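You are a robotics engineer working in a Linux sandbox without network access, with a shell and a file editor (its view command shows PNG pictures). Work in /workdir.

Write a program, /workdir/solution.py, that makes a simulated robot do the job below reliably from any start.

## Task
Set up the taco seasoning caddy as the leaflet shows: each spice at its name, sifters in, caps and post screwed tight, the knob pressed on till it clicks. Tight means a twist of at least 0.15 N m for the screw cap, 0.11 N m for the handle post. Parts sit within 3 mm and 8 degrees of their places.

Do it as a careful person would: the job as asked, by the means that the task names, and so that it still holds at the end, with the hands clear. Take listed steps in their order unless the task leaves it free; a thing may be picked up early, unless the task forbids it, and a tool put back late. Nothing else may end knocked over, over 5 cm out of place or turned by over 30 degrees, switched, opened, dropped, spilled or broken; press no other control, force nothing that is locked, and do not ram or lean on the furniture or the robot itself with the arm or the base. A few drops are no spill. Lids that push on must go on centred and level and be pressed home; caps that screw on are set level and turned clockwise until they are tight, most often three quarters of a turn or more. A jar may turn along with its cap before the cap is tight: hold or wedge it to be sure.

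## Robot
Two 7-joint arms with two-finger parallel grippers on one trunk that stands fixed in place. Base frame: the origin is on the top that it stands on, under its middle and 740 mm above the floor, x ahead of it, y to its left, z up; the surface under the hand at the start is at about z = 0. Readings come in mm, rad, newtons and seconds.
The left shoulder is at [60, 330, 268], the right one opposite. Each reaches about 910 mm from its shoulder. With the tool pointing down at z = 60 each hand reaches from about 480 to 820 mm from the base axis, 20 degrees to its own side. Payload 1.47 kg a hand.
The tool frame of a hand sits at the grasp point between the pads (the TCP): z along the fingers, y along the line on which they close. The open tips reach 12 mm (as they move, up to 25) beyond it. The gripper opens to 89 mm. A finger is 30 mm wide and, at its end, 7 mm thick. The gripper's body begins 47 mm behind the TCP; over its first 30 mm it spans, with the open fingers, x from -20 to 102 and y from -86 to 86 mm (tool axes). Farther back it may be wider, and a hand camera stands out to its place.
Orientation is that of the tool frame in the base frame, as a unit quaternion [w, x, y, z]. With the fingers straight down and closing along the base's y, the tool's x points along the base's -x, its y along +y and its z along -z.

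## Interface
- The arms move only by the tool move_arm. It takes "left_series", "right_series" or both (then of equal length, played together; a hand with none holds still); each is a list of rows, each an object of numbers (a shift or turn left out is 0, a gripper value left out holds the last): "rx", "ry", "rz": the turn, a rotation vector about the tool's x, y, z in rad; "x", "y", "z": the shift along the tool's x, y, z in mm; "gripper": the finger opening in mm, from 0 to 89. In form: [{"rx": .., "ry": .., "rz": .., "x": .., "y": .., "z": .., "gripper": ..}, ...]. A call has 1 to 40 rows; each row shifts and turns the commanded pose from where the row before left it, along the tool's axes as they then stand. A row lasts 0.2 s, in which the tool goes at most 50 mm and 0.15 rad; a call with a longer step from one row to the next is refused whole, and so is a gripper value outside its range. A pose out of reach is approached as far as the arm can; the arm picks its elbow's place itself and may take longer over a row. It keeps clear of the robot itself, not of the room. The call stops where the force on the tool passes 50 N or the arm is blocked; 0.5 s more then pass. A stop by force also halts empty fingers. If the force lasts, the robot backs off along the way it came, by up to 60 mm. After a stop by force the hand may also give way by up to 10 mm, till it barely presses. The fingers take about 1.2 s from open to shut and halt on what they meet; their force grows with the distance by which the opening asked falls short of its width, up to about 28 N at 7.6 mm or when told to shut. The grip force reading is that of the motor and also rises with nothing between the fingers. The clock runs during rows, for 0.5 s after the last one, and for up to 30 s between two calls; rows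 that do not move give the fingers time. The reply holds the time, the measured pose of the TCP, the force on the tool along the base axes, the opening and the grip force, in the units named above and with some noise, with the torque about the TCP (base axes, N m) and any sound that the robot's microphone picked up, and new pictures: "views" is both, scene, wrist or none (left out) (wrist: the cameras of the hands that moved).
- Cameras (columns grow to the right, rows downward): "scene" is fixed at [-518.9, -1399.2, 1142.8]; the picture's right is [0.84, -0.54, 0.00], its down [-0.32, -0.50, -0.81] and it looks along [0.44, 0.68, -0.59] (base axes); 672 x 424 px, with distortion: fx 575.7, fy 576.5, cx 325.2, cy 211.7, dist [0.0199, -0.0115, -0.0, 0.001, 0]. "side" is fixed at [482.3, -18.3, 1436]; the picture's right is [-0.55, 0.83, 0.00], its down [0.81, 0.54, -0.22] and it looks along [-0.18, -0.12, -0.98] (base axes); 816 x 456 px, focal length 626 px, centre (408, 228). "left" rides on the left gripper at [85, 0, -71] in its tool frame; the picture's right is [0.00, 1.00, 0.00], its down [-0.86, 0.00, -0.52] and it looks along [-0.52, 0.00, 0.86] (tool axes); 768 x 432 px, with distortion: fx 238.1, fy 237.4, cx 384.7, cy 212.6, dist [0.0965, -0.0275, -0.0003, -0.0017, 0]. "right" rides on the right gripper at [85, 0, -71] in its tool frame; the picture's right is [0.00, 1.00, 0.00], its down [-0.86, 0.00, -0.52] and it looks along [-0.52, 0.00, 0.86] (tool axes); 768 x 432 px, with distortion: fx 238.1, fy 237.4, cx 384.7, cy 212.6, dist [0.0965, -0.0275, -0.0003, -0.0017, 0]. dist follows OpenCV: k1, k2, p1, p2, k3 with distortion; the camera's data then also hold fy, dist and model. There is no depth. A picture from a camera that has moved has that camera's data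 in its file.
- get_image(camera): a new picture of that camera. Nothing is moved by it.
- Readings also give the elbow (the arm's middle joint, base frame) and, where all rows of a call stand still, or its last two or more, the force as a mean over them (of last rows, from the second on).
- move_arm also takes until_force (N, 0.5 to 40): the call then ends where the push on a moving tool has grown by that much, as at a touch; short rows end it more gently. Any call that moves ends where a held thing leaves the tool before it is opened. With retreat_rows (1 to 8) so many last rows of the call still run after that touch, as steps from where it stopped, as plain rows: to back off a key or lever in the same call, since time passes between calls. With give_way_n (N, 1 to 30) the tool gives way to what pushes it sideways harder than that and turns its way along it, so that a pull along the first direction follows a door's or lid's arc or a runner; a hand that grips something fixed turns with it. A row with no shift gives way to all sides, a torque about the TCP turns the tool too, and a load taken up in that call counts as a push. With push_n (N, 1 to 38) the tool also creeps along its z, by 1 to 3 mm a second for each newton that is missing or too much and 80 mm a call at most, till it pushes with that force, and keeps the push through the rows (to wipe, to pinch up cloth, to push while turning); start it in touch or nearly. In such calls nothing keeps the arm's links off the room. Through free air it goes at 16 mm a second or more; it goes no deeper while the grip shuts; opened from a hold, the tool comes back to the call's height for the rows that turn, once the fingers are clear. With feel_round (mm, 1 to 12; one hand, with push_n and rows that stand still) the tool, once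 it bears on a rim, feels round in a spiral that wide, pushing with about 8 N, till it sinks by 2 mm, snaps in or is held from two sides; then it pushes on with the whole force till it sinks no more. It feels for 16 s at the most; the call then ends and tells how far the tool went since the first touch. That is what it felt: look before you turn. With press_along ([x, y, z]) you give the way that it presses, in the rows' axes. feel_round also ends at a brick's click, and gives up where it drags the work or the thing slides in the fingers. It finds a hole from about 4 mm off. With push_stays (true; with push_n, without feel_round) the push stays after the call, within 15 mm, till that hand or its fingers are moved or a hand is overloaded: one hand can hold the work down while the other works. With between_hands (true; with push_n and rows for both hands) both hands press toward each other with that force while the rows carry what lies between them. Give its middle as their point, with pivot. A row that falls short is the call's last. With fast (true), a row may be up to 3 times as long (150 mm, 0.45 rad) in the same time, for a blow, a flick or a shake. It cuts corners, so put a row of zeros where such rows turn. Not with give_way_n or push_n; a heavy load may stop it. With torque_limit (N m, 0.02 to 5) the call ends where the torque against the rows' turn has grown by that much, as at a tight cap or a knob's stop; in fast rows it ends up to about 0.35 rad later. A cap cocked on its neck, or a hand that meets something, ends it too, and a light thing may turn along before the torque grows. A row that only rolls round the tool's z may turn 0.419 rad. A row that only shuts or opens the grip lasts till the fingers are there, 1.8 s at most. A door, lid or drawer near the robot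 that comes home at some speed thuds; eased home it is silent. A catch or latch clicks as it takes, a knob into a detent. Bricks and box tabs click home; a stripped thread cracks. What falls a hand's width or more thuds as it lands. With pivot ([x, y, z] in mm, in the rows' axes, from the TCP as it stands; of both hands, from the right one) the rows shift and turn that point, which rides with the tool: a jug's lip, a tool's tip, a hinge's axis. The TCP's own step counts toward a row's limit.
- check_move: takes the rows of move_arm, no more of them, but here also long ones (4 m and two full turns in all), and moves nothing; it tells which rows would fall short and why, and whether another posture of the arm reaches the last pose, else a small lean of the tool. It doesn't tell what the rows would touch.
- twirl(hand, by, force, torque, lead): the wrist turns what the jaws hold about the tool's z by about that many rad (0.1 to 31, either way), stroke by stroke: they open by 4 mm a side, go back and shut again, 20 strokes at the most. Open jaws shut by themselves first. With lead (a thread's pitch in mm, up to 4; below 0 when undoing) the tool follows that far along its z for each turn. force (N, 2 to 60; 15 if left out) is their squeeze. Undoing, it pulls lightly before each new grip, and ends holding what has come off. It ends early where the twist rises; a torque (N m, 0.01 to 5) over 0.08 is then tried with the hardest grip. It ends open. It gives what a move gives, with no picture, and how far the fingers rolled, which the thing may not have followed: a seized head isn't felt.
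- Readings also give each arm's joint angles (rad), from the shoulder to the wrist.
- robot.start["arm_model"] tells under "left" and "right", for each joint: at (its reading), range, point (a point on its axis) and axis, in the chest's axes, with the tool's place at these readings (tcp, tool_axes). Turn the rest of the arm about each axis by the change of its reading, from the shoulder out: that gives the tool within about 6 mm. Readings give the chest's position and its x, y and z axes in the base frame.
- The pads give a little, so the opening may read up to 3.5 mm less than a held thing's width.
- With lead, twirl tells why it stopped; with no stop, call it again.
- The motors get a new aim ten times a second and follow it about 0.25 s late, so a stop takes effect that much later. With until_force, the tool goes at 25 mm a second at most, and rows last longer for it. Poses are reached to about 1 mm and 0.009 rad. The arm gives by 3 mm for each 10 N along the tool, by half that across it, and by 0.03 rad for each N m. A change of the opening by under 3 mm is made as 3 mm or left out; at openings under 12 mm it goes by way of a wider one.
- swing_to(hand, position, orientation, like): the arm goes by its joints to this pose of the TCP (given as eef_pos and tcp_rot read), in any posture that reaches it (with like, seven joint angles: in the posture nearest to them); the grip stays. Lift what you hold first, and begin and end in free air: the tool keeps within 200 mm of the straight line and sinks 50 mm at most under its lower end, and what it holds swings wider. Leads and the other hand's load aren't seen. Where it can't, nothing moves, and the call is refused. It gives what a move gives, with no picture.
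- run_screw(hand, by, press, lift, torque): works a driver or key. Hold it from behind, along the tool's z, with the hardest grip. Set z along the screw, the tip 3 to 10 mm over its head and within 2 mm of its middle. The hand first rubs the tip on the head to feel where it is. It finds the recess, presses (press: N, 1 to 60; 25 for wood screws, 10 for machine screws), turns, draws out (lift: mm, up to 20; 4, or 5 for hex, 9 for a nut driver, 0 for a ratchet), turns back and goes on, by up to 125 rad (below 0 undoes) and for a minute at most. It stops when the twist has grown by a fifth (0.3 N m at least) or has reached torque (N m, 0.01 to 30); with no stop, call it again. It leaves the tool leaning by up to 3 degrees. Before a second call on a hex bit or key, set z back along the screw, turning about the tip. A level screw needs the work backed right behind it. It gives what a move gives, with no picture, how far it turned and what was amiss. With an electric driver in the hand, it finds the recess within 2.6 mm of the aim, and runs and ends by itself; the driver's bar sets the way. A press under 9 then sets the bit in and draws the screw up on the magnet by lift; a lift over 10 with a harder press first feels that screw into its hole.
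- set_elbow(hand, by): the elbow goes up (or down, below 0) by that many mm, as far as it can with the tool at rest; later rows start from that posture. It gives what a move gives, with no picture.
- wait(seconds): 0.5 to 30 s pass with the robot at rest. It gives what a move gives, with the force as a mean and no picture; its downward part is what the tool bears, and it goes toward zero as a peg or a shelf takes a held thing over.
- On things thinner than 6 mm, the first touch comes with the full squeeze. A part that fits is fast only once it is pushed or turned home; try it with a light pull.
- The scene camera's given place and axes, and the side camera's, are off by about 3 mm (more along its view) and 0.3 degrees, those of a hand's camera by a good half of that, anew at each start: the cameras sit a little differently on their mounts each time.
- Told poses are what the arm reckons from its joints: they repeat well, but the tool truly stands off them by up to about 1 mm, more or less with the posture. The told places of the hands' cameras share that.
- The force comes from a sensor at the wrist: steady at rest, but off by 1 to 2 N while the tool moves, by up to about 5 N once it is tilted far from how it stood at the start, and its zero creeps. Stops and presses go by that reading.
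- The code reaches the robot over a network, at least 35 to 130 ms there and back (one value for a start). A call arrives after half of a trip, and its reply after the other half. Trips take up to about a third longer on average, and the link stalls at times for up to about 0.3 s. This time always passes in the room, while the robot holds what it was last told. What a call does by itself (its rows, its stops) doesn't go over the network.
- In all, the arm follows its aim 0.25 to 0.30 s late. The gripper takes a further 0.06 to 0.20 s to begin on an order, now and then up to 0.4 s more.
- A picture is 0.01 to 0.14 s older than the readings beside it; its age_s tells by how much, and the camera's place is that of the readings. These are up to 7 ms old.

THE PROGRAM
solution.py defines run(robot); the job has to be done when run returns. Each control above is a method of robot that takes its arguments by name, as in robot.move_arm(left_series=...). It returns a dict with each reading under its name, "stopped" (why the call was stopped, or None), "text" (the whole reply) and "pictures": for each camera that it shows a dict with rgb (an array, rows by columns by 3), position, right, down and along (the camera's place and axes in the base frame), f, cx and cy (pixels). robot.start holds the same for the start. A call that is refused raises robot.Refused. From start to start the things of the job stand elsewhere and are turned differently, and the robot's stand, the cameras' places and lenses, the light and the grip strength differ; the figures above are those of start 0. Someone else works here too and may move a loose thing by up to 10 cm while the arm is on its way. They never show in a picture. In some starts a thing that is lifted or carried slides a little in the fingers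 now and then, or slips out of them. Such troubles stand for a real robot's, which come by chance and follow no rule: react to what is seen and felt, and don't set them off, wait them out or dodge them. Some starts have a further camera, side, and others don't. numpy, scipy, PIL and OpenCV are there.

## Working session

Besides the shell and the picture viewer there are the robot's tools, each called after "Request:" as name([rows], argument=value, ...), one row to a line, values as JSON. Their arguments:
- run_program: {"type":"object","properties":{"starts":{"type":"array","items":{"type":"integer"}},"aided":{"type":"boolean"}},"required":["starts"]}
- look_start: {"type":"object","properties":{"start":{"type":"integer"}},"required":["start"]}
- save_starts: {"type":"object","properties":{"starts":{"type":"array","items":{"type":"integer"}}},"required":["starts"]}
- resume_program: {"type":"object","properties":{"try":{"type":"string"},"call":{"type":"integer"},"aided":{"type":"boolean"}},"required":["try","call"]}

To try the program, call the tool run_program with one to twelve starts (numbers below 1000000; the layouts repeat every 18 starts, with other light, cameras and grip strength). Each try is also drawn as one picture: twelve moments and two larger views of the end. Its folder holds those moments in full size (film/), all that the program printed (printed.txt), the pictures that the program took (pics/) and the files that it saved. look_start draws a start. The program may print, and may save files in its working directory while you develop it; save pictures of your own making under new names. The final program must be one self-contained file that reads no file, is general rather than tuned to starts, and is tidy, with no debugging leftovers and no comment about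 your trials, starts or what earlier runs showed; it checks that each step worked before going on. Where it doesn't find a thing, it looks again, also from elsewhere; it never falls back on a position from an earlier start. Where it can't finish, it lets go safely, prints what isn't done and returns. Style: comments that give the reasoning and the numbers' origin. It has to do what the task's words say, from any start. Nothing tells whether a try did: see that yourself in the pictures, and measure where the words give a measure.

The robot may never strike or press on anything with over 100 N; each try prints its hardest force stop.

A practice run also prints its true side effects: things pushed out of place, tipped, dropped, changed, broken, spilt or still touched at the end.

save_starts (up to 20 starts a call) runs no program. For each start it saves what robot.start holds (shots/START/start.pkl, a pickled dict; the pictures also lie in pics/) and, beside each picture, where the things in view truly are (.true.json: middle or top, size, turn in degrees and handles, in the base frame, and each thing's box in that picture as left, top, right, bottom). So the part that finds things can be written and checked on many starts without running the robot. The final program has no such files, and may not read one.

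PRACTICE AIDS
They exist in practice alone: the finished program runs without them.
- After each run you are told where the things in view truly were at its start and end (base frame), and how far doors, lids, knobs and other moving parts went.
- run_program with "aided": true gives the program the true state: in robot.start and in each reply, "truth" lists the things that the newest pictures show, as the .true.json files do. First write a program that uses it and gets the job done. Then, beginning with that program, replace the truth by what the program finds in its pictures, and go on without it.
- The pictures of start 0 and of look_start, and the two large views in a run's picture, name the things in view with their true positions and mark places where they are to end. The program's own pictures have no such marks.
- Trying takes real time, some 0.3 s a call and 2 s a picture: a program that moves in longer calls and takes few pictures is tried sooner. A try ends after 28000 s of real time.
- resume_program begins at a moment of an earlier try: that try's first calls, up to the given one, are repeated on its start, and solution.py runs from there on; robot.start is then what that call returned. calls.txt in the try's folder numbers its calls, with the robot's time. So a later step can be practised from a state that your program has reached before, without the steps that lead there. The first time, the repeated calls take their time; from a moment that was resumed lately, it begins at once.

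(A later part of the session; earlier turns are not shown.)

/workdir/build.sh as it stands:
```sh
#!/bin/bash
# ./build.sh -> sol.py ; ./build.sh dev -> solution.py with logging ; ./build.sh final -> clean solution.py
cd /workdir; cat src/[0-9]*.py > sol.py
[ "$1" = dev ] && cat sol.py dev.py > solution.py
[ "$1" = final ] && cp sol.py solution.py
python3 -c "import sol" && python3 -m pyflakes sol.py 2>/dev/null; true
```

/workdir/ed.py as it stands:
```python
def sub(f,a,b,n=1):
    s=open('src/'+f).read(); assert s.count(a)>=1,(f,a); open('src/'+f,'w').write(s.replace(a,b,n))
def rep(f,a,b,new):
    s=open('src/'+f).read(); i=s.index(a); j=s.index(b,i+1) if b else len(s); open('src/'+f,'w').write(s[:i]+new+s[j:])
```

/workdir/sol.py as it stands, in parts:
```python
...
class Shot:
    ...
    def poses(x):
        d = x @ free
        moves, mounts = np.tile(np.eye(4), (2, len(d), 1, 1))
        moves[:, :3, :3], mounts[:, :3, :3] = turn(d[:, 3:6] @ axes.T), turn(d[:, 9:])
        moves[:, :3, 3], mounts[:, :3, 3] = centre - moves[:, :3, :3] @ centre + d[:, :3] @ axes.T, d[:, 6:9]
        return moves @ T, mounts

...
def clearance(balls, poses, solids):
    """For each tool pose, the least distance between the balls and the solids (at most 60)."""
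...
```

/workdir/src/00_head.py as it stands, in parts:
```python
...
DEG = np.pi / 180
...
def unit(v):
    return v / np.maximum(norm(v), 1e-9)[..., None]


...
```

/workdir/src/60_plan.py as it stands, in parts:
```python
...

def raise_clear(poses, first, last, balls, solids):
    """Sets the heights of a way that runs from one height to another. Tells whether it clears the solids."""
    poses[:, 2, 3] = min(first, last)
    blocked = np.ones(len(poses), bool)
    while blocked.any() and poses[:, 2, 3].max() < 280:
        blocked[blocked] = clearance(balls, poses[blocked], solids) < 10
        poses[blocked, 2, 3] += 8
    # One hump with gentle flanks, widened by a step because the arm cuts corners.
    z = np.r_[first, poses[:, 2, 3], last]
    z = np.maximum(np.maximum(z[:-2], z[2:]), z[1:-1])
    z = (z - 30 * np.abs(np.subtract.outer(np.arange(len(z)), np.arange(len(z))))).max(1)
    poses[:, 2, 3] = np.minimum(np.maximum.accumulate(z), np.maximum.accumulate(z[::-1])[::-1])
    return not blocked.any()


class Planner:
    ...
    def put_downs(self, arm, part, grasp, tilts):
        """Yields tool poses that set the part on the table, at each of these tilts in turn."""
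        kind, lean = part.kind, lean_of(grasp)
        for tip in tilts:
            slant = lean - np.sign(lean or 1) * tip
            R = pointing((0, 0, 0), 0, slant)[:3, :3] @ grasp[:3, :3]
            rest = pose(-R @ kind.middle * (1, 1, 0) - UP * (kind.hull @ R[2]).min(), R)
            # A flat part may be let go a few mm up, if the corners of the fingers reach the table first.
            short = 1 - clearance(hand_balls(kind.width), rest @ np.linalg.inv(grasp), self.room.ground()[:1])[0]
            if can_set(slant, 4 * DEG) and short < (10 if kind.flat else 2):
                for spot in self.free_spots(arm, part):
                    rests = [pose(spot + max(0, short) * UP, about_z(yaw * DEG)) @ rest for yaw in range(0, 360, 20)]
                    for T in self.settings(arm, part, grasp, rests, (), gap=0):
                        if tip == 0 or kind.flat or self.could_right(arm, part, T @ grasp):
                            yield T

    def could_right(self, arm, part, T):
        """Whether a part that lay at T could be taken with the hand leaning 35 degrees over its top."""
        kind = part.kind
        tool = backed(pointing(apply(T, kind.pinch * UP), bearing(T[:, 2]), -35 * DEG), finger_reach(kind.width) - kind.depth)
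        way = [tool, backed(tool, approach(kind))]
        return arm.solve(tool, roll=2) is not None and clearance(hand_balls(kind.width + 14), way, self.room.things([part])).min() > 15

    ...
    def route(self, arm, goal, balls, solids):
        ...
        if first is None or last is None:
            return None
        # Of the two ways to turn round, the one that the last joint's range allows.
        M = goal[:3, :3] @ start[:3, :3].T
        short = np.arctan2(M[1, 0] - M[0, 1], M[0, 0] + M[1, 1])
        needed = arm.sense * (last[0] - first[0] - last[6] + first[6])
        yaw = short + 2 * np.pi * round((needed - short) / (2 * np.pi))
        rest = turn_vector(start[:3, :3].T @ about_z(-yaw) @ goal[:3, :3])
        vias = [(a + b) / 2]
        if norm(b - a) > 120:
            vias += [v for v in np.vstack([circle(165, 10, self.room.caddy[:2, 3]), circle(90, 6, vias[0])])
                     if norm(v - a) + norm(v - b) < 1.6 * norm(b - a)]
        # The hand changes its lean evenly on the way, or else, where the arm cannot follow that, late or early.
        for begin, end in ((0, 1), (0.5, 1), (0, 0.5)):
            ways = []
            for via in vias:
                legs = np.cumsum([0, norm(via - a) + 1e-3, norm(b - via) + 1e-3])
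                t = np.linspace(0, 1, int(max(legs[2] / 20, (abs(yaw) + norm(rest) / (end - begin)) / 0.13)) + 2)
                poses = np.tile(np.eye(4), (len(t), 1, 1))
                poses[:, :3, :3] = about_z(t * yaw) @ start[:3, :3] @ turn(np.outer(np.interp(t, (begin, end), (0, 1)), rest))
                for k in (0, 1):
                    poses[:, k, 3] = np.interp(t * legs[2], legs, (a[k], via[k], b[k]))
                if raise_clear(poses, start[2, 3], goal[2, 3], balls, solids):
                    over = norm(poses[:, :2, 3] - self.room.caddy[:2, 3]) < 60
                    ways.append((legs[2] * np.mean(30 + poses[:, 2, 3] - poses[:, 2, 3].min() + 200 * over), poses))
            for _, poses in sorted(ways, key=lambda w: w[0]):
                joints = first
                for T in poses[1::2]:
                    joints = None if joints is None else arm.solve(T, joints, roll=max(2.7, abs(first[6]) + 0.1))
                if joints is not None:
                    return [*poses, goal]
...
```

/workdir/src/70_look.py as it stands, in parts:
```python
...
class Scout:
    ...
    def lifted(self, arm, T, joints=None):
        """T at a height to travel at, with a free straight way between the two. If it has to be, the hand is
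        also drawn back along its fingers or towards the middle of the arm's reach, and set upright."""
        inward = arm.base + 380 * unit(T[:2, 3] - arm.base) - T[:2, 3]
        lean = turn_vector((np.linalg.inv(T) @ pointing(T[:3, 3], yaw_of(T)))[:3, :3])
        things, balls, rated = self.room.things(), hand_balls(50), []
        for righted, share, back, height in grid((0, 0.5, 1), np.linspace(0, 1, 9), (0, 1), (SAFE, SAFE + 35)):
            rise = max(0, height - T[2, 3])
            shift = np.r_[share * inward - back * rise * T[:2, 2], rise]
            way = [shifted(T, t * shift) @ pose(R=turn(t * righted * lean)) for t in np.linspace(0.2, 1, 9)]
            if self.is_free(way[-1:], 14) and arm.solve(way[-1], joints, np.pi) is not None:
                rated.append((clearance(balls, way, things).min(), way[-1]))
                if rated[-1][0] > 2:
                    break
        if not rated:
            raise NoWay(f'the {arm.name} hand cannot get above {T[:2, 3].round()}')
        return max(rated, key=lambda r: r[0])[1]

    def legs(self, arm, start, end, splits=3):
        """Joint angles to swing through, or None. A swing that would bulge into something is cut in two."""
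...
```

```bash
cd /workdir; cat src/80_work.py; cat dev.py; cat devexp.py
```

```text
# ---------------------------------------------------------------- handling the parts

class Slot:
    """A place on the caddy that takes one part."""

    def __init__(self, room, kind, name, place, below=None):
        self.room, self.kind, self.name, self.place, self.below = room, kind, name, place, below
        self.part, self.above, self.done, self.tries = None, None, False, 0
        if below:
            below.above = self

    def seats(self, height):
        """The poses of a part in this slot with its foot at that height, one for each spin."""
        T = self.room.caddy @ self.place
        return [pose((*T[:2, 3], height), T[:3, :3] @ about_z(spin)) for spin in spins(self.kind)]

    @property
    def beside(self):
        """The parts that this one goes onto."""
        return [self.below.part] + self.below.beside if self.below and self.below.part else []

    @property
    def riders(self):
        """The finished slots on top of this one, from the lowest up."""
        return [self.above] + self.above.riders if self.above and self.above.done else []

    def fill(self, part, height):
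        room = self.room
        self.part, part.name, part.T = part, self.name, self.seats(height)[0]
        room.mounted[part] = np.linalg.inv(room.caddy) @ part.T
        room.parts += [s.part for s in (self, *self.riders) if s.part not in room.parts]

    def finish(self, part):
        self.fill(part, self.kind.home)
        self.done = True

    def empty(self):
        room = self.room
        room.mounted.pop(self.part, None)
        room.parts = [p for p in room.parts if all(p is not s.part for s in self.riders)]
        self.part, self.done = None, False


def squared(kind, grasp):
    """Shutting the fingers centres a part between the pads and turns it square to them."""
    axis, across = unit(grasp[:3, 2] * (1, 0, 1)), np.array([0, 1, 0])
    height = ((finger_reach(kind.width) - kind.depth) * UP - grasp[:3, 3]) @ grasp[:3, 2]
    pinch = apply(grasp, height * UP) * (1, 0, 1)
    return pose(pinch - height * axis, np.c_[np.cross(across, axis), across, axis])


class Worker:
    """The steps that touch a part. Each raises Trouble if it did not work."""

    def __init__(self, arm, room, scout, planner):
        self.arm, self.room, self.scout, self.planner = arm, room, scout, planner

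    def plan(self, part, slot, near=None):
        return self.planner.grasp(self.arm, part, slot.seats(part.kind.rest), slot.beside, near)

    def pick(self, part, slot, plan):
        """Grasps and lifts the part. Tells whether it can go straight in."""
        part.kept, seen = False, Part(part.kind, part.T)
        try:
            straight = self.close_in(part, slot, plan)
        except Trouble as trouble:
            # Next time another grasp is to be tried, and if the arm was not at fault, another find.
            self.planner.failed.append(plan[0])
            if not isinstance(trouble, (NoWay, FellShort)):
                self.scout.doubts.append(seen)
            raise
        # The post is carried so high that it cannot come down on the table while it is still between the pads.
        self.arm.rise(45 if part.kind is POST else 25)
        if straight:
            self.check_hold(self.arm.look())
        return straight

    def close_in(self, part, slot, plan):
        """Looks at the part from ever closer, corrects the grasp each time, and shuts the fingers."""
        arm, scout, kind = self.arm, self.scout, part.kind
        for _ in range(3):
            T, play, straight = plan
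            hover = backed(T, approach(kind))
            high = scout.lifted(arm, hover)
            # The first picture is taken from 80 mm aside: two lines of sight fix the height.
            aside = [shifted(high, about_z(bearing(T[:, 0]))[:, :2] @ (-50, way * 60)) for way in (-1, 1)]
            aside.sort(key=lambda A: abs(norm(A[:2, 3] - arm.base) - 380))
            shots = scout.visit(arm, aside + [high], 1)
            if not shots:
                raise NoWay(f'the hand cannot get over the {part.name}')
            arm.move(high, hover, opening=kind.width + play)
            shots.append(arm.look())
            scout.refit(part, shots)
            plan = self.plan(part, slot, T)
            if plan is None:
                raise NoWay(f'there is no way to grasp the {part.name}')
            if angle_between(plan[0], T) < 0.4:
                break
        else:
            raise Trouble(f'the pose of the {part.name} is unclear')
        T, play, straight = plan
        arm.move(backed(T, approach(kind) - 10), opening=kind.width + play)
        self.reach_in(T, part)
        scout.refit(part, shots + [arm.look()])
        self.take_hold(part)
        return straight

    def reach_in(self, T, part):
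        if self.arm.feel((T - self.arm.aim)[:3, 3], 5):
            raise Trouble(f'the fingers met something on their way to the {part.name}')

    def take_hold(self, part):
        arm = self.arm
        arm.grip(0)
        if abs(arm.opening - part.kind.width) > 3.5:
            raise Trouble(f'the fingers shut to {arm.opening:.0f} mm, which is not the width of the {part.name}')
        arm.held = part, squared(part.kind, np.linalg.inv(arm.tool) @ part.T)

    def shove(self, part):
        """Pushes a part that cannot be grasped away from what hems it in."""
        arm, scout = self.arm, self.scout
        scout.doubts.append(Part(part.kind, part.T))
        scout.refit(part, scout.views(arm, part.centre) or [arm.look()])
        scout.doubts.pop()
        plan = self.planner.shove(arm, part)
        if plan is None:
            raise Trouble(f'there is no way to push the {part.name} free')
        T, stroke = plan
        scout.travel(arm, scout.lifted(arm, backed(T, 80)))
        arm.move(backed(T, 80), opening=0)
        self.reach_in(T, part)
        arm.feel(stroke, 6)
        arm.move(shifted(arm.aim, -0.1 * stroke))

    def foot(self):
        return (self.arm.tool @ self.arm.held[1])[:3, 3]

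    def carry(self, goals):
        """Takes the held part to the first of these tool poses that can be reached."""
        arm = self.arm
        part, grasp = arm.held
        balls = np.vstack([hand_balls(part.kind.width), held_balls(part, grasp)])
        for goal in itertools.islice(goals, 12):
            for _ in range(3):
                way = self.planner.route(arm, goal, balls, self.room.things([part]) + self.room.ground())
                if way is None:
                    break
                try:
                    return arm.move(*way)
                except FellShort:
                    # The arm is folded too tightly this near its foot; higher up it has more room.
                    arm.rise(25)
        raise NoWay(f'there is no free way for the {part.name}')

    def check_hold(self, shot):
        """A part may slide down between the pads, or drop onto the table and be caught again further up.
        A short slide is allowed for. After a long one the part may hang askew, and has to be taken anew."""
        arm = self.arm
        part, grasp = arm.held
        kind, T = part.kind, arm.tool @ grasp
        model = POST_TOP if kind is POST else kind.model
        slides = np.arange(0, kind.height - kind.pinch + kind.depth - 6, 3)
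        fits = np.array([fit(model, shifted(T, -d * UP), [shot], (kind is POST, kind is POST, 3))[0] for d in slides])
        *means, unmoved = support(model, np.array([*fits, T]), [shot])[0]
        seen = max(means) > 0.22
        slide = (T - fits[np.argmax(means)])[2, 3] if seen and max(means) > 1.6 * unmoved else 0
        part.T = shifted(T, -slide * UP)
        arm.held = part, np.linalg.inv(arm.tool) @ part.T
        if slide > 10 or (kind is POST and not seen):
            raise Trouble(f'the {part.name} has slid in the fingers')

    def let_go(self):
        arm = self.arm
        part, grasp = arm.held
        part.T, arm.held = arm.tool @ grasp, None
        arm.grip(part.kind.width + 9)
        arm.move(backed(arm.aim, approach(part.kind)), step=15)

    def lay_down(self):
        """Sets the held part on a free place of the table; if there is no way to one, right where it is."""
        arm = self.arm
        part, grasp = arm.held
        with contextlib.suppress(NoWay):
            self.carry(shifted(T, 20 * UP) for T in self.planner.put_downs(arm, part, grasp, tips(part.kind)))
        arm.feel(-(apply(arm.aim @ grasp, part.kind.hull)[:, 2].min() + 6) * UP, 3)
        self.let_go()

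    def free_hand(self):
        """Puts down what the hand holds, if anything, and lifts it clear."""
        arm = self.arm
        if arm.held:
            arm.rise(20)
            return self.lay_down()
        if arm.shut:
            arm.grip(0)
            if arm.opening > 6:     # something that slipped still hangs in the fingers
                arm.feel(-(arm.aim[2, 3] - 30) * UP, 3)
        arm.grip(min(89, arm.opening + 12))
        if arm.aim[2, 3] < SAFE - 5:
            arm.rise(60)

    def insert(self, slot):
        """Brings the held part over its slot and feels it in."""
        arm, kind = self.arm, slot.kind
        goals = self.planner.settings(arm, *arm.held, slot.seats(kind.rest), slot.beside, gap=-2)
        self.carry([shifted(T, (kind.rim + 14 - kind.rest) * UP) for T in goals])
        shot = arm.look()
        self.check_hold(shot)
        if not self.scout.follow_caddy([shot]):
            raise Trouble('the caddy is not where it was')
        part, grasp = arm.held
        seat = max(slot.seats(kind.rim + 8), key=lambda T: T[:3, 0] @ part.T[:3, 0])
        arm.heard = ''
        # Feeling round finds a hole from 3 mm off; the ring of further tries widens that to 6.
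        for offset in np.vstack([np.zeros(2), circle(3.5, 5)]):
            arm.move(shifted(seat @ np.linalg.inv(grasp), (*offset, 0)), step=5)
            if not arm.feel((kind.rest - kind.rim - 16) * UP, 6 if kind is SHAKER else 4):
                raise Trouble(f'the {part.name} meets nothing where its seat should be')
            # A cap passes the sifter first and the neck next, and may catch on each.
            last = np.inf
            while kind.rest + kind.slack < self.foot()[2] < last - 1.5:
                last = self.foot()[2]
                arm.push([{}] * 3, 8, feel_round=3)
                arm.ease(8)
            if self.foot()[2] <= kind.rest + kind.slack:
                return
            arm.move(shifted(arm.aim, (kind.rim + 5 - self.foot()[2]) * UP), step=5)
        raise Trouble(f'the {part.name} does not go in')

    def start_thread(self, torque):
        """Turns the held part clockwise about its own axis as far as the wrist goes, pressing lightly."""
        arm = self.arm
        axis = pose(self.foot())
        angles = np.arange(0.14, 2.2 - arm.sense * arm.joints[6], 0.14)
        turned = [axis @ pose(R=about_z(-a)) @ np.linalg.inv(axis) @ arm.aim for a in angles]
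        arm.push(arm.rows(turned, 30)[:40], 6, torque_limit=torque)
        arm.aim = arm.tool

    def tool_over(self, slot, height, opening, roll):
        """A pose straight above the slot, with the last joint as near to that angle as the room allows."""
        rated = []
        for seat in slot.seats(height):
            T = pointing(seat[:3, 3], bearing(seat[:, 0]))
            joints = self.arm.solve(T)
            if joints is not None:
                least = clearance(hand_balls(opening), T, self.room.things([slot.part, *slot.beside]))[0]
                rated.append((abs(joints[6] - roll) + max(0, 6 - least), T))
        if not rated:
            raise Trouble(f'the {slot.name} is out of reach')
        return min(rated, key=lambda r: r[0])[1]

    def press(self, slot):
        """Presses a sifter or the knob home with the fingertips, 14 mm apart."""
        arm, kind = self.arm, slot.kind
        T = self.tool_over(slot, kind.home + kind.height + finger_reach(14), 14, arm.joints[6])

        def is_home():
            return 'snap' in arm.heard if kind is KNOB else arm.tool[2, 3] < T[2, 3] + 1.2

        self.scout.travel(arm, shifted(T, 45 * UP))
        arm.move(shifted(T, 15 * UP), step=6, opening=14)
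        if not arm.feel(-20 * UP, 4):
            raise Trouble(f'the {slot.name} is not to be felt')
        # The arm bends outwards under the load; giving way sideways keeps that from tipping the work.
        arm.play([{}] * 12, push_n=38, give_way_n=2)
        if not is_home():
            arm.play([{'z': 1}] * 4 + [{}] * 3)     # 7 N more, still under the robot's stop at 50
        home = is_home()
        arm.ease(38)
        arm.move(shifted(arm.aim, 45 * UP), step=8, opening=50)
        if not home:
            raise Trouble(f'the {slot.name} has not gone home')

    def screw(self, slot):
        """Grasps a cap or the post straight from above and turns it till it is tight."""
        arm, kind, part = self.arm, slot.kind, slot.part
        T = self.tool_over(slot, part.T[2, 3] + kind.pinch + finger_reach(kind.width) - kind.depth, kind.width + 12,
                           -2 * arm.sense)
        self.scout.travel(arm, backed(T, approach(kind)))
        arm.grip(kind.width + 12)
        self.reach_in(T, part)
        self.take_hold(part)
        if kind is CAP:
            self.start_thread(kind.torque)
        arm.held = None
        reply = arm.call('twirl', hand=arm.name, by=25, force=20, torque=kind.torque, lead=kind.lead)
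        arm.aim, arm.shut = arm.tool, False
        arm.move(backed(arm.aim, approach(kind)), step=15)
        if 'rose to the torque' not in reply['text']:
            raise Trouble(f'the {slot.name} did not come tight')

    def sitting(self, slot, shots):
        """The height at which the pictures show a part sitting straight in the slot, or None.
        A shaker that comes back with its sifter or cap on is judged by that, since it hides the spice."""
        top = [slot, *slot.riders][-1]
        kind, there = top.kind, top.seats(top.kind.rest)[0]
        self.scout.follow_caddy(shots)
        for shot in shots:
            shot.hide(self.room.blinds([p for p in self.room.parts if p.kind is kind and norm((p.T - there)[:3, 3]) < 20]))
        found = best_fit(kind, [there, top.seats(kind.home)[0]], shots, lean=0.05)
        off = (found.T - there)[:3, 3]
        seen = found.quality > 0.8 * kind.clear and found.rating > 4.5
        if seen and norm(off[:2]) < 3 and off[2] < kind.slack + 1 and tilt(found.T) < 6 * DEG:
            return found.T[2, 3] - kind.home + slot.kind.home
        return None

    def inspect(self, slot):
        """Looks at the slot from where the hand is, and once more from another side."""
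        arm, point = self.arm, apply(slot.seats(slot.kind.rest)[0], slot.kind.middle)
        turned = wrap(bearing(arm.aim[:, 0]) - bearing(point[:2] - arm.base)) / DEG
        angles = sorted((-100, -50, 0, 50, 100), key=lambda a: abs(abs(a - turned) - 90))
        height = self.sitting(slot, [arm.look()] + self.scout.views(arm, point, angles, 1))
        if height is None:
            raise Trouble(f'the {slot.name} does not sit right')
        return height

    def fasten(self, slot):
        kind = slot.kind
        if kind in (SIFTER, KNOB):
            self.press(slot)
        elif kind in (CAP, POST):
            self.screw(slot)
            if self.inspect(slot) > kind.home + 2.5:
                raise Trouble(f'the {slot.name} binds before it is down')
        slot.finish(slot.part)


# ================================================================ DEV ONLY
import sys, time, pickle, traceback, os, functools
_real_run = run
_st = dict(n=0, truth=None, job=None, t=0, pics=0)
np.set_printoptions(suppress=True, linewidth=220, precision=1)
def L(*a): print(f"[{_st['n']} {_st['t']:.0f}s]", *a, flush=True)
class _Logged:
    def __init__(s, r): s.r = r; s.start = r.start; s.Refused = r.Refused
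    def __getattr__(s, name):
        def f(**kw):
            _st['n'] += 1
            try: rep = getattr(s.r, name)(**kw)
            except s.r.Refused as e:
                L('REFUSED', name, e, kw.get('position'), kw.get('like')); raise
            if name == 'get_image':
                _st['truth'] = rep.get('truth'); _st['pics'] += 1
                h = kw['camera']; p = dict(rep['pictures'][h]); p['rgb'] = cv2.imencode('.png', p['rgb'], [cv2.IMWRITE_PNG_COMPRESSION, 1])[1]
                job = _st['job']; arm = job.left if h == 'left' else job.right
                p.update(solids=[[q.__dict__ for q in l] for l in (job.room.fixed, job.room.mats.values())], leaflet=job.room.leaflet, joints=arm.joints, hand=h, tool=arm.tool, opening=arm.opening, truth=rep.get('truth'), mount=arm.camera.mount, wood=arm.camera.wood, caddy=job.room.caddy,
                         held=arm.held and (arm.held[0].name, arm.held[1]), parts=[(q.kind.name, q.name, q.T, q in job.room.mounted) for q in job.room.parts])
                pickle.dump(p, open(f"s{_st['n']:04d}.pkl", 'wb'))
                return rep
            _st['t'] = rep['t']
            h = kw.get('hand') or ('left' if 'left_series' in kw else 'right')
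            extra = [l for l in rep['text'].split('\n') if not l.startswith(('t:', 'left_', 'right_', 'chest', 'left joints', 'right joints'))]
            extra = ' '.join(extra).replace("the force on the tool changed by as much as was asked; the commanded pose now lies on the row's line, as far along as the tool got", 'TOUCH')
            opts = {k: v for k, v in kw.items() if k not in ('left_series', 'right_series', 'hand', 'position', 'orientation', 'like')}
            n = len(kw.get(h + '_series', []))
            L('   .', h[0], name[:5], n or '', opts or '', rep[h + '_eef_pos'], 'F', rep[h + '_wrist_force'], 'w', rep[h + '_gripper_width'], 'j3,7', rep[h + '_joint angles'][2::4], extra)
            return rep
        return f
def _near(part):
    key = {'shaker': 'shaker', 'sifter': 'sifter', 'cap': 'cap', 'post': 'post'}.get(part.kind.name)
    c = [t for t in (_st['truth'] or []) if key and key in t['name']]
    if not c: return ''
    t = min(c, key=lambda t: norm(part.centre - t['centre']))
    return f"err {part.centre - t['centre']} {t['name'].split()[0]} tilt {t['tilt']}"
def _hook(cls, name, after):
    old = getattr(cls, name)
    def new(self, *a, **k):
        t0 = time.process_time()
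        try: r = old(self, *a, **k)
        except Trouble as e:
            if not getattr(e, 'told', 0): L('TROUBLE in', name, e); e.told = 1
            raise
        dt = time.process_time() - t0
        msg = after(self, r, *a, **k)
        if msg: L(name, msg, f'({dt:.1f}s)' if dt > 1 else '')
        return r
    setattr(cls, name, new)
def _c(room): return f'{room.caddy[:2, 3].round(2).tolist()} {bearing(room.caddy[:, 0]) / DEG:.2f}'
def _plan(p): return None if p is None else f"at {p[0][:3, 3]} yaw {bearing(p[0][:, 0]) / DEG:.0f} slant {180 - tilt(p[0]) / DEG:.0f} play {p[1]} straight {p[2]}"
_hook(Scout, 'refit', lambda s, r, part, shots: f"{part.name} {part.centre} tilt {tilt(part.T) / DEG:.1f} q {part.quality:.2f} last {support(part.kind.model, part.T[None], shots[-1:])[0][0]:.2f} {_near(part)}"
      + (f' tints {(part.tints(shots) * 100).round()}' if part.kind is SHAKER else ''))
_hook(Scout, 'follow_caddy', lambda s, r, shots: f"{r} {_c(s.room)} q {support(CADDY, s.room.caddy[None], shots)[0][0]:.2f}")
_hook(Scout, 'calibrate', lambda s, r, arm, angles: f"{arm.name} {_c(s.room)} q {support(CADDY, s.room.caddy[None], r)[0][0]:.2f} {arm.camera.mount[:3, 3]}")
_hook(Scout, 'take_stock', lambda s, r, shots, kinds, sides: ' '.join(f"{p.name[:4]}{p.centre.round().astype(int).tolist()}/{tilt(p.T) / DEG:.0f}/r{p.rating:.0f}".replace(' ', '') for p in s.room.parts if p.kind in kinds and p not in s.room.mounted) + '.')
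_hook(Scout, 'find_furniture', lambda s, r, shots: f'{r}')
_hook(Planner, 'shove', lambda s, r, arm, part: f'{part.name} {r and (r[0][:3, 3], r[1])}')
_hook(Job, 'choose', lambda s, r, *a: f"== {r[0].name}: {r[1].name} {r[1].centre} {r[2].name} {_plan(r[3])}" if r else 'NONE')
_hook(Worker, 'take_hold', lambda s, r, part: f"{part.name} foot {s.arm.held[1][:3, 3]} lean {lean_of(s.arm.held[1]) / DEG:.1f}")
_hook(Worker, 'check_hold', lambda s, r, shot: f"foot {s.arm.held[1][:3, 3]} q {support(s.arm.held[0].kind.model, s.arm.held[0].T[None], [shot])[0][0]:.2f} {_near(s.arm.held[0])}")
_hook(Worker, 'insert', lambda s, r, slot: f"{slot.kind.name} foot at {s.foot() - slot.seats(slot.kind.rest)[0][:3, 3]}")
_old_best = best_fit
def best_fit(kind, seeds, shots, *a, **k):
    p = _old_best(kind, seeds, shots, *a, **k)
    f = sys._getframe(1)
    if f.f_code.co_name == 'sitting':
        L('seat', f.f_back.f_code.co_name, f.f_back.f_back.f_code.co_name, kind.name, 'off', (p.T - f.f_locals['there'])[:3, 3], f'tilt {tilt(p.T) / DEG:.1f} q {p.quality:.2f} rating {p.rating:.1f} n {len(shots)}', _near(p))
    return p
for _n in ('pick', 'press', 'screw', 'carry', 'inspect', 'fasten', 'free_hand'): _hook(Worker, _n, lambda *a, **k: None)
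for _n in ('look_again', 'advance', 'survey', 'search_all', 'leave'): _hook(Job, _n, lambda *a, **k: None)
_old_read = read_pockets
def read_pockets(c, shots):
    r = _old_read(c, shots); L('read_pockets', [round(bearing((c @ POCKETS[k])[:, 0]) / DEG / 36) % 10 for k in r[0].values()] == [5, 9, 7, 1, 3], round(r[1], 2)); return r
_old_init = Job.__init__
def _init(self, robot): _st['job'] = self; _old_init(self, robot)
Job.__init__ = _init
def _traced(f):
    def g(self):
        try: return f(self)
        except Trouble: raise
        except Exception: traceback.print_exc(file=sys.stdout); raise
    return g
def run(robot):
    out = sys.stdout; sys.stdout = open('log.txt', 'w'); t0 = time.time()
    for _n in ('run', 'leave'): setattr(Job, _n, _traced(getattr(Job, _n)))
    try: _real_run(_Logged(robot))
    except BaseException: traceback.print_exc(file=sys.stdout)
    L('END', f'cpu {time.process_time():.0f} real {time.time() - t0:.0f} pics {_st["pics"]} MB {__import__("resource").getrusage(0).ru_maxrss // 1024}')
    sys.stdout.flush(); sys.stdout = out
    lines = open('log.txt').read().split('\n')
    print(' | '.join(l[:90] for l in lines[-3:]), 'troubles', sum('TROUBLE' in l for l in lines))

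if os.path.exists('/workdir/devexp.py'): exec(open('/workdir/devexp.py').read())
# starts 3000-3999: the whole job, with parts let go at random points of their way
_k = int(os.getcwd().split('start')[-1])
_rng = np.random.default_rng(_k)
if 3000 <= _k < 4000:
    _ins, _mv = Worker.insert, Arm.move
    def _insert(self, slot):
        self.arm.drop = _rng.random() < (0.45 if slot.kind in (POST, KNOB) else 0.22) and not getattr(slot, 'dropped', 0)
        slot.dropped = getattr(slot, 'dropped', 0) + self.arm.drop
        try: return _ins(self, slot)
        finally: self.arm.drop = False
    def _move(self, *way, **k):
        if not getattr(self, 'drop', False): return _mv(self, *way, **k)
        self.drop = False; rows = self.rows(way, 35)[:40]
        i = min(int(_rng.uniform(0.25, 1) * len(rows)), len(rows) - 1); part = self.held[0]
        i = max(i - 1, 0); rows[i]['gripper'] = float(part.kind.width + 8); self.held = None
        self.play(rows[:i + 2]); self.aim = self.tool; self.shut = False
        L('DROPPED', part.name, f'row {i}/{len(rows)}', self.tool[:3, 3])
        raise Trouble('dev drop')
    Worker.insert, Arm.move = _insert, _move
```

```bash
cd /workdir; cp -r src tmp/src_ctx8; cat t44.py; cat fake.py; cat tmp/mc1.txt | cut -c1-260; echo; cat tmp/mc2.txt | cut -c1-260
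```

```text
# Monte Carlo: a part fallen near the robot (planner only, with shoves)
from fake import *
rng=np.random.default_rng(int(sys.argv[1])); N=int(sys.argv[2]); kinds=[KD[k] for k in sys.argv[3].split(',')]; X=eval(sys.argv[4])
def scene(run,kind):
    job,p=job_at('runs/'+run,50); room=job.room
    room.parts=[q for q in room.parts if q not in room.mounted]; room.mounted={}; slots=[]
    for k in range(5):
        a=Slot(room,SHAKER,'j%d'%k,POCKETS[k]); b=Slot(room,SIFTER,'s',POCKETS[k],a); slots+=[a,b,Slot(room,CAP,'c',POCKETS[k],b)]
    a=Slot(room,POST,'p',np.eye(4)); slots+=[a,Slot(room,KNOB,'k',np.eye(4),a)]; job.slots=slots
    for kk in KINDS:
        ss=[s for s in slots if s.kind is kk]; ps=[q for q in room.parts if q.kind is kk]; rng.shuffle(ss); rng.shuffle(ps)
        ps+=[Part(kk,np.eye(4)) for _ in range(len(ss)-len(ps))]
        for s,q in list(zip(ss,ps))[:-1 if kk is kind else None]: s.finish(q)
        if kk is kind: slot,part=ss[-1],ps[len(ss)-1]; break
    if part not in room.parts: room.parts.append(part)
    if kind is SHAKER: part.name=slot.name
    return job,slot,part
for it in range(N):
    run=rng.choice(['016_start0','016_start3','016_start8','016_start5','016_start7']); kind=kinds[it%len(kinds)]
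    job,slot,part=scene(run,kind); room=job.room; side=1 if kind in (SHAKER,POST) else -1
    mode=rng.choice(['lying'] if kind in (SHAKER,POST) else ['flip','lying','up'])
    while True:
        xy=np.array([rng.uniform(*X),room.caddy[1,3]+side*rng.uniform(-200,430)])
        R=about_z(rng.uniform(0,6.3))@turn((0,dict(lying=90,flip=180,up=0)[mode]*DEG,0))
        part.T=pose((*xy,room.height(xy)[0])-R@kind.middle*(1,1,0)-UP*(kind.hull@R[2]).min(),R)
        pts=held_balls(part,part.T)
        if np.ptp(room.height(pts[:,:2]))==0 and clearance(pts,np.eye(4),room.things([part]))[0]>1 and min(s.distance(part.centre) for s in room.things([part]))>kind.radius: break
    if os.environ.get('I') and str(it) not in os.environ['I'].split(','): continue
    out=[]; t=time.time(); ok=False; head=f'{it} {run[-1]} {kind.name} {mode} {xy.round()} axis {bearing(part.T[:,2])/DEG:.0f}'
    for step in range(5):
        c=job.choose(kind)
        if c:
            for w in job.workers.values(): w.check_hold=lambda s:None
            ok,o,_=chain(job,part,c[2],slot); out+=[c[2].name]+o; break
        pl=next((p for p in (job.planner.shove(arm,part) for _,_,arm in job.options(kind)) if p),None)
        if pl is None: out.append('stuck'); break
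        part.T=shifted(part.T,unit(pl[1])*52); out.append(f'shove {bearing(pl[1])/DEG:.0f} sl{180-tilt(pl[0])/DEG:.0f}')
    print('OK ' if ok else 'BAD',head,f'{time.time()-t:.0f}s',' | '.join(out)[:150],flush=True)
# kinematic stand-in for the robot: runs Worker.pick / lay_down / carry without pictures
from tj import *
class Fake:
    Refused=type('R',(Exception,),{})
    def __init__(s,job): s.job=job; s.worst={}; s.q={}
    def note(s,arm,T):
        room=s.job.room; but=[s.part]
        c=clearance(hand_balls(arm.opening),T,room.things(but)+room.ground())[0]; s.worst['clear']=min(s.worst.get('clear',99),c)
        if c<-1: import traceback; print('   HIT',round(c,1),T[:3,3].round(),[f.name for f in traceback.extract_stack()[-8:-4]])
    def put(s,arm,T,q):
        x,y,z,w=Rotation.from_matrix(T[:3,:3]).as_quat(); h=arm.name
        return {h+'_eef_pos':T[:3,3].copy(),h+'_tcp_rot':[w,x,y,z],h+'_joint angles':q,'text':'','stopped':None}
    def move_arm(s,**k):
        h='left' if 'left_series' in k else 'right'; arm=getattr(s.job,h); T=arm.tool; q=arm.joints; w=arm.opening
        for r in k[h+'_series']:
            T=T@pose([r.get(a,0) for a in 'xyz'],turn([r.get('r'+a,0) for a in 'xyz'])); w=r.get('gripper',w)
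            q2=arm.solve(T,q,3.1)
            if q2 is None: s.worst['lost']=s.worst.get('lost',0)+1
            else: q=q2
            if 'until_force' not in k: s.note(arm,T)
        rep=s.put(arm,T,q); rep[h+'_gripper_width']=max(w,s.part.kind.width); return rep
    def swing_to(s,hand,position,orientation,like):
        arm=getattr(s.job,hand); w,x,y,z=orientation; return s.put(arm,pose(position,Rotation.from_quat((x,y,z,w)).as_matrix()),np.array(like))
def chain(job,part,arm,slot):
    f=Fake(job); f.part=part; arm.robot=f; arm.look=lambda:None; job.scout.refit=lambda *a:None
    w=job.workers[arm]; out=[]; t=time.time(); set_tool(job,arm.name,pointing((300,arm.side*580,240),arm.side*30*DEG),opening=60)
    def feel(shift,force): arm.move(shifted(arm.aim,(-20*UP if arm.held else shift))); return False
    arm.feel=feel
    try:
      for step in range(6):
        plan=w.plan(part,slot)
        if plan is None: raise Trouble('NONE')
        straight=w.pick(part,slot,plan); T=arm.tool; grasp=arm.held[1]
        out.append(f"L{lean_of(grasp)/DEG:.0f} sl{180-tilt(T)/DEG:.0f} j{arm.joints[6]:.1f}")
        if straight:
            w.carry([shifted(g,(part.kind.rim+14-part.kind.rest)*UP) for g in w.planner.settings(arm,part,grasp,slot.seats(part.kind.rest),slot.beside,gap=-2)])
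            arm.held=None; job.scout.park(arm)
            return True,out+[str({k:round(float(v),1) for k,v in f.worst.items()})],time.time()-t
        w.lay_down(); out[-1]+=f" >{part.centre[:2].round()} t{tilt(part.T)/DEG:.0f} j{arm.joints[6]:.1f}"
        part.T=shifted(part.T,(job.room.height(part.centre[:2])[0]-part.hull[:,2].min())*UP)
        if tilt(part.T)<0.8: part.T=pose((*part.centre[:2],job.room.height(part.centre[:2])[0]),about_z(bearing(part.T[:,1])))
        n=len(job.scout.views(arm,arm.tool[:3,3]*(1,1,0))),len(job.scout.scan(arm))
        if n!=(2,5): out[-1]+=f' views{n}'
    except Trouble as e: out.append(str(e))
    return False,out,time.time()-t
OK  0 8 shaker lying [ 72. 221.] axis 148 3s left | L-130 sl40 j0.2 >[411. 111.] t90 j0.5 | L50 sl40 j-0.8 >[571. 231.] t0 j-2.4 | L0 sl0 j-1.2 | {'clear': 3.7}
BAD 1 5 post lying [167. 306.] axis -98 2s stuck
OK  2 8 shaker lying [132.  86.] axis -29 2s left | L55 sl35 j0.3 >[571. 231.] t0 j-2.4 | L0 sl0 j-1.2 | {'clear': 5.9}
BAD 3 8 post lying [ 136. -180.] axis 29 5s stuck
OK  4 0 shaker lying [ 142. -223.] axis 78 3s right | L50 sl40 j-0.1 >[ 607. -535.] t0 j-2.3 | L0 sl0 j0.2 | {'clear': 5.3}
BAD 5 5 post lying [ 131. -167.] axis -60 11s stuck
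OK  6 3 shaker lying [118. -87.] axis 143 4s left | L-105 sl15 j0.6 >[415. 222.] t90 j0.4 | L50 sl40 j-0.7 >[575. 322.] t0 j-2.4 | L0 sl0 j0.2 | {'clear': 5.3}
BAD 7 3 post lying [  44. -154.] axis 93 3s stuck
BAD 8 7 shaker lying [124.  81.] axis 162 1s left | the left hand cannot get above [131.  79.]
BAD 9 5 post lying [  85. -252.] axis 176 4s stuck
OK  10 5 shaker lying [131.  31.] axis 54 2s left | L55 sl35 j0.8 >[568. 235.] t0 j-2.4 | L0 sl0 j1.6 | {'clear': 5.9, 'lost': 1.0}
OK  11 3 post lying [ 61. 204.] axis 138 5s left | L-130 sl40 j0.2 >[395. 242.] t90 j-0.2 | L-90 sl0 j-0.5 >[575. 322.] t90 j-0.7 | L45 sl45 j0.8 >[575. 322.] t0 j2.1 | L0 sl0 j-0.8 | {'clear': 
OK  12 8 shaker lying [ 49. 171.] axis 160 3s left | L-125 sl35 j0.4 >[411. 111.] t90 j0.5 | L50 sl40 j-0.8 >[571. 231.] t0 j-2.4 | L0 sl0 j-1.2 | {'clear': 4.2}
BAD 13 5 post lying [ 102. -119.] axis -77 17s shove -90 sl25 | stuck
BAD 14 5 shaker lying [90. 85.] axis 12 158s left | L55 sl35 j0.6 >[90. 85.] t90 j0.6 | L55 sl35 j0.6 >[90. 85.] t90 j0.6 | L55 sl35 j0.6 >[90. 85.] t90 j0.6 | L55 sl35 j0.6 >[90. 85.] t90 j0.6 |
OK  15 7 post lying [27. 94.] axis 7 3s left | L55 sl35 j0.7 >[518. 384.] t0 j-2.4 | L0 sl0 j-1.4 | {'clear': 4.5}
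BAD 16 3 shaker lying [  54. -186.] axis -62 11s shove 150 sl25 | shove -15 sl25 | stuck
BAD 17 5 post lying [  5. 208.] axis -76 2s shove -45 sl25 | stuck
OK  18 8 shaker lying [164. 107.] axis -18 2s left | L55 sl35 j0.3 >[571. 231.] t0 j-2.4 | L0 sl0 j-1.2 | {'clear': 5.9}
BAD 19 0 post lying [  43. -149.] axis -18 1s right | the right hand cannot get above [  34. -146.]
BAD 20 8 shaker lying [   8. -257.] axis 29 4s stuck
BAD 21 3 post lying [ 81. 141.] axis 77 8s stuck
BAD 22 8 shaker lying [ 142. -268.] axis -61 3s stuck
BAD 23 3 post lying [142.  25.] axis -19 314s left | L-85 sl5 j-2.4 >[142.  25.] t90 j-2.4 | L-85 sl5 j-2.4 >[142.  25.] t90 j-2.4 | L-85 sl5 j-2.4 >[142.  25.] t90 j-2.4 | L-85 sl5 j-2.4 >[142.  
BAD 24 8 shaker lying [ 51. 212.] axis 168 3s stuck
OK  25 8 post lying [  16. -168.] axis -2 4s right | L45 sl45 j0.4 >[ 609. -436.] t0 j-2.0 | L0 sl0 j1.1 | {'clear': 0.9}
BAD 26 0 shaker lying [  87. -236.] axis 141 8s stuck
OK  27 8 post lying [ 146. -161.] axis 60 3s left | L60 sl30 j1.3 >[571. 231.] t0 j2.4 | L0 sl0 j-0.6 | {'clear': 6.6}
OK  28 8 shaker lying [ 28. 153.] axis 142 4s shove 15 sl25 | left | L-115 sl25 j0.4 >[411. 111.] t90 j0.5 | L50 sl40 j-0.8 >[571. 231.] t0 j-2.4 | L0 sl0 j-1.2 | {'clear': 5.3}
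BAD 29 3 post lying [  45. -187.] axis 104 4s stuck
OK  30 5 shaker lying [ 95. 190.] axis -24 1s left | L55 sl35 j0.2 >[568. 235.] t0 j-2.4 | L0 sl0 j1.6 | {'clear': 5.9}
OK  31 5 post lying [ 148. -213.] axis 153 19s shove 120 sl25 | shove 60 sl25 | left | L-95 sl5 j0.9 >[568. 235.] t90 j-0.5 | L45 sl45 j0.8 >[568. 235.] t0 j2.1 | L0 sl0 j-0.6 | {'clear': 0.9}
OK  32 5 shaker lying [117. -93.] axis -141 4s left | L-125 sl35 j0.9 >[408. 115.] t90 j0.5 | L50 sl40 j-0.8 >[568. 235.] t0 j-2.4 | L0 sl0 j-1.2 | {'clear': 4.2}
OK  33 8 post lying [  85. -158.] axis 34 3s right | L60 sl30 j0.3 >[ 609. -436.] t0 j-2.3 | L0 sl0 j0.6 | {'clear': 7.2}
BAD 34 7 shaker lying [  12. -102.] axis 25 2s stuck
BAD 35 5 post lying [ 40. 157.] axis 175 0s left | the hand cannot get over the post
BAD 36 8 shaker lying [168. -54.] axis 179 1s left | the left hand cannot get above [161. -54.]
OK  37 7 post lying [ 63. 206.] axis -33 3s left | L60 sl30 j0.3 >[518. 384.] t0 j-2.5 | L0 sl0 j-0.9 | {'clear': 4.9}
OK  38 8 shaker lying [ 129. -200.] axis 72 2s right | L50 sl40 j-0.0 >[ 609. -436.] t0 j-2.3 | L0 sl0 j0.3 | {'clear': 5.3}
OK  39 0 post lying [ 170. -100.] axis 107 3s left | L-90 sl0 j0.1 >[568. 134.] t90 j-1.1 | L45 sl45 j0.9 >[568. 134.] t0 j2.0 | L0 sl0 j-0.4 | {'clear': 0.9}

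OK  0 7 sifter flip [  74. -170.] axis 153 3s right | L145 sl35 j0.2 >[ 558. -286.] t85 j-2.5 | L-85 sl0 j1.5 >[ 558. -286.] t40 j0.7 | L0 sl0 j0.9 | {'clear': 1.0}
OK  1 3 cap up [ 150. -228.] axis 0 3s right | L-25 sl25 j0.2 | {'clear': 5.4}
OK  2 3 knob flip [ 17. 176.] axis -107 4s left | L140 sl40 j0.4 >[555. 342.] t85 j-2.5 | L80 sl5 j-1.3 >[555. 342.] t20 j-2.5 | L0 sl0 j-0.3 | {'clear': 1.0}
BAD 3 8 sifter flip [103.  29.] axis 7 355s right | L145 sl35 j0.6 >[103.  29.] t180 j0.6 | L145 sl35 j0.5 >[103.  29.] t180 j0.6 | L145 sl35 j0.5 >[103.  29.] t180 j0.6 | L145 sl35 j0.5 >[103. 
BAD 4 7 cap flip [141. 182.] axis 21 14s left | L145 sl35 j0.5 >[558. 324.] t85 j-2.6 | L-85 sl0 j1.7 >[558. 324.] t85 j1.7 views(1, 5) | L-85 sl0 j1.7 >[558. 324.] t85 j1.7 views(1, 5) | L-8
OK  5 8 knob lying [131.  59.] axis 67 1s left | L-40 sl52 j-2.4 | {'clear': 1.8}
OK  6 0 sifter flip [ 106. -243.] axis 161 4s right | L145 sl35 j-0.0 >[ 607. -535.] t85 j-2.3 | L-80 sl5 j1.5 >[ 607. -535.] t40 j0.8 | L0 sl0 j-1.4 | {'clear': 1.0}
OK  7 3 cap lying [ 49. 134.] axis 1 2s left | L45 sl45 j0.4 | {'clear': 6.6}
OK  8 0 knob up [ 107. -437.] axis 0 2s right | L-30 sl30 j0.0 | {'clear': 4.3}
OK  9 8 sifter flip [ 111. -500.] axis 55 2s right | L145 sl35 j-0.0 >[ 609. -436.] t85 j-2.4 | L-80 sl5 j1.7 >[ 609. -436.] t40 j0.9 | L0 sl0 j1.4 | {'clear': 1.0}
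OK  10 0 cap flip [ 122. -150.] axis 27 4s right | L140 sl40 j0.1 >[ 527. -515.] t85 j-2.5 | L-65 sl20 j2.1 >[ 527. -515.] t20 j0.6 | L0 sl0 j1.2 | {'clear': 1.0}
OK  11 0 knob flip [  59. -423.] axis -95 3s right | L140 sl40 j-0.0 >[ 527. -535.] t85 j-2.5 | L80 sl5 j-1.3 >[ 527. -535.] t20 j-2.5 | L0 sl0 j1.4 | {'clear': 1.0}
OK  12 7 sifter up [ 164. -371.] axis 0 2s right | L-30 sl30 j0.0 | {'clear': 6.1}
OK  13 7 cap up [  60. -155.] axis 0 2s right | L-25 sl25 j0.4 | {'clear': 5.4}
OK  14 3 knob flip [125.  87.] axis 108 4s right | L140 sl40 j0.5 >[ 569. -336.] t85 j-2.5 | L80 sl5 j-1.3 >[ 569. -336.] t20 j-2.5 | L0 sl0 j-0.5 | {'clear': 1.0}
OK  15 0 sifter lying [  75. -140.] axis -37 5s shove 45 sl25 | right | L-55 sl35 j-2.4 >[ 607. -535.] t20 j1.0 | L0 sl0 j0.9 | {'clear': 1.0, 'lost': 1.0}
OK  16 7 cap flip [ 138. -181.] axis 137 4s right | L145 sl35 j0.2 >[ 558. -286.] t85 j-2.5 | L-85 sl0 j1.5 >[ 558. -286.] t40 j0.7 | L0 sl0 j0.9 | {'clear': 1.0}
OK  17 3 knob lying [ 162. -289.] axis 47 1s right | L-35 sl60 j2.5 | {'clear': 1.4}
OK  18 3 sifter up [151.  -5.] axis 0 1s right | L-5 sl5 j0.4 | {'clear': 5.2}
```

```bash
cd /workdir; cat > e1.py <<'EOF'
from ed import *
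sub('src/70_look.py', """        inward = arm.base + 380 * unit(T[:2, 3] - arm.base) - T[:2, 3]
""", """        inward = np.maximum(arm.base + 380 * unit(T[:2, 3] - arm.base), (260, -np.inf)) - T[:2, 3]
""")
sub('src/70_look.py', "also drawn back along its fingers or towards the middle of the arm's reach, and set upright.", "also drawn back along its fingers or to the middle of the arm's reach ahead of the trunk, and set upright.")
sub('src/60_plan.py', '''def raise_clear(poses, first, last, balls, solids):
    """Sets the heights of a way that runs from one height to another. Tells whether it clears the solids."""''',
'''def raise_clear(poses, first, last, balls, solids, margins):
    """Sets the heights of a way that runs from one height to another. Tells whether it clears the solids."""''')
sub('src/60_plan.py', "clearance(balls, poses[blocked], solids) < 10\n", "clearance(balls, poses[blocked], solids) < margins[blocked]\n")
sub('src/60_plan.py', """        vias = [(a + b) / 2]
""", """        # Beside the robot's trunk no height gives 10 mm; there the way must only gain room as it goes.
        room_now = clearance(balls, start, self.room.fixed)[0] - 1
        vias = [(a + b) / 2]
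""")
sub('src/60_plan.py', "if raise_clear(poses, start[2, 3], goal[2, 3], balls, solids):", "if raise_clear(poses, start[2, 3], goal[2, 3], balls, solids, np.minimum(10, room_now + 0.1 * t * legs[2])):")
sub('src/60_plan.py', "if tip == 0 or kind.flat or self.could_right(arm, part, T @ grasp):", "if abs(tip - 90 * DEG) > 0.2 or self.could_right(arm, part, T @ grasp):")
EOF
python3 e1.py; ./build.sh; (I=8,14,19,23,35,36 timeout 500 python3 t44.py 1 40 shaker,post '(0,170)' | cut -c1-220) & (I=0,2,3,4,6,9,10,11,14,15,16 timeout 500 python3 t44.py 2 19 sifter,cap,knob '(0,170)' | cut -c1-220); wait; history | tail -0
```

```text
OK  0 7 sifter flip [  74. -170.] axis 153 4s right | L145 sl35 j0.2 >[ 558. -286.] t85 j-2.5 | L-85 sl0 j1.5 >[ 558. -286.] t40 j0.7 | L0 sl0 j0.9 | {'clear': 1.0}
OK  2 3 knob flip [ 17. 176.] axis -107 4s left | L140 sl40 j0.4 >[555. 342.] t85 j-2.5 | L80 sl5 j-1.3 >[555. 342.] t20 j-2.5 | L0 sl0 j-0.3 | {'clear': 1.0}
BAD 3 8 sifter flip [103.  29.] axis 7 478s right | L145 sl35 j0.6 >[103.  29.] t180 j0.6 | L145 sl35 j0.5 >[103.  29.] t180 j0.6 | L145 sl35 j0.5 >[103.  29.] t180 j0.6 | L145 sl35 j0.5 >[103. Traceback (most recent call last):
  File "/workdir/e1.py", line 2, in <module>
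    sub('src/70_look.py', """        inward = arm.base + 380 * unit(T[:2, 3] - arm.base) - T[:2, 3]
    ~~~^^^^^^^^^^^^^^^^^^^^^^^^^^^^^^^^^^^^^^^^^^^^^^^^^^^^^^^^^^^^^^^^^^^^^^^^^^^^^^^^^^^^^^^^^^^^
    """, """        inward = np.maximum(arm.base + 380 * unit(T[:2, 3] - arm.base), (260, -np.inf)) - T[:2, 3]
    ^^^^^^^^^^^^^^^^^^^^^^^^^^^^^^^^^^^^^^^^^^^^^^^^^^^^^^^^^^^^^^^^^^^^^^^^^^^^^^^^^^^^^^^^^^^^^^^^^^^^^^^^^^
    """)
    ^^^^
  File "/workdir/ed.py", line 2, in sub
    s=open('src/'+f).read(); assert s.count(a)>=1,(f,a); open('src/'+f,'w').write(s.replace(a,b,n))
      ~~~~^^^^^^^^^^
FileNotFoundError: [Errno 2] No such file or directory: 'src/src/70_look.py'
Traceback (most recent call last):
  File "/workdir/t44.py", line 3, in <module>
    rng=np.random.default_rng(int(sys.argv[1])); N=int(sys.argv[2]); kinds=[KD[k] for k in sys.argv[3].split(',')]; X=eval(sys.argv[4])
                                                                            ~~^^^
KeyError: 'shaker'
```

```bash
cd /workdir; sed -i "s#'src/#'#g" e1.py; python3 e1.py; ./build.sh; grep -n "KD" tj.py | head -3; cat tj.py
```

```text
# rebuild a Job offline from a dev run's shot file
from tl import *
import types, os, re
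def rawshot(f):
    p=pickle.load(open(f,'rb')); p['rgb']=cv2.imdecode(p['rgb'],cv2.IMREAD_COLOR); return p
def shot(f,cam=None):
    p=rawshot(f)
    if cam is None: cam=Camera(); cam.mount=p['mount']; cam.wood=p['wood']
    s=Shot(p,cam,p['tool'],p['opening']); s.p=p; s.truth=p['truth']; s.name=f; return s
def set_tool(job,h,T,q=None,opening=None):
    arm=job.left if h=='left' else job.right; x,y,z,w=Rotation.from_matrix(T[:3,:3]).as_quat()
    arm.readings[h+'_eef_pos']=T[:3,3]; arm.readings[h+'_tcp_rot']=[w,x,y,z]; arm.aim=T
    arm.readings[h+'_joint angles']=arm.solve(T,roll=3.1) if q is None else q
    if opening is not None: arm.readings[h+'_gripper_width']=opening
    return arm
def job_at(run,n):
    st=pickle.load(open('shots/0/start.pkl','rb')); job=Job(types.SimpleNamespace(start=st,Refused=Exception))
    fs=sorted(glob.glob(run+'/s[0-9]*.pkl')); f=[x for x in fs if int(x[-8:-4])<=n][-1]; p=rawshot(f)
    if 'solids' in p:
        def mk(d):
            s=Solid.__new__(Solid); s.__dict__.update(d); return s
        job.room.fixed,job.room.mats=[[mk(d) for d in l] for l in p['solids']]; job.room.leaflet=p['leaflet']; job.room.mats=dict(zip((1,-1),job.room.mats))
    else: job.scout.find_furniture([shot(x) for x in fs[:10]])
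    job.room.caddy=p['caddy']
    for k,name,T,m in p['parts']:
        part=Part({q.name:q for q in KINDS}[k],T); part.name=name; job.room.parts.append(part)
        if m: job.room.mounted[part]=np.linalg.inv(p['caddy'])@T
    set_tool(job,p['hand'],p['tool'],p.get('joints'),p['opening'])
    return job,p
```

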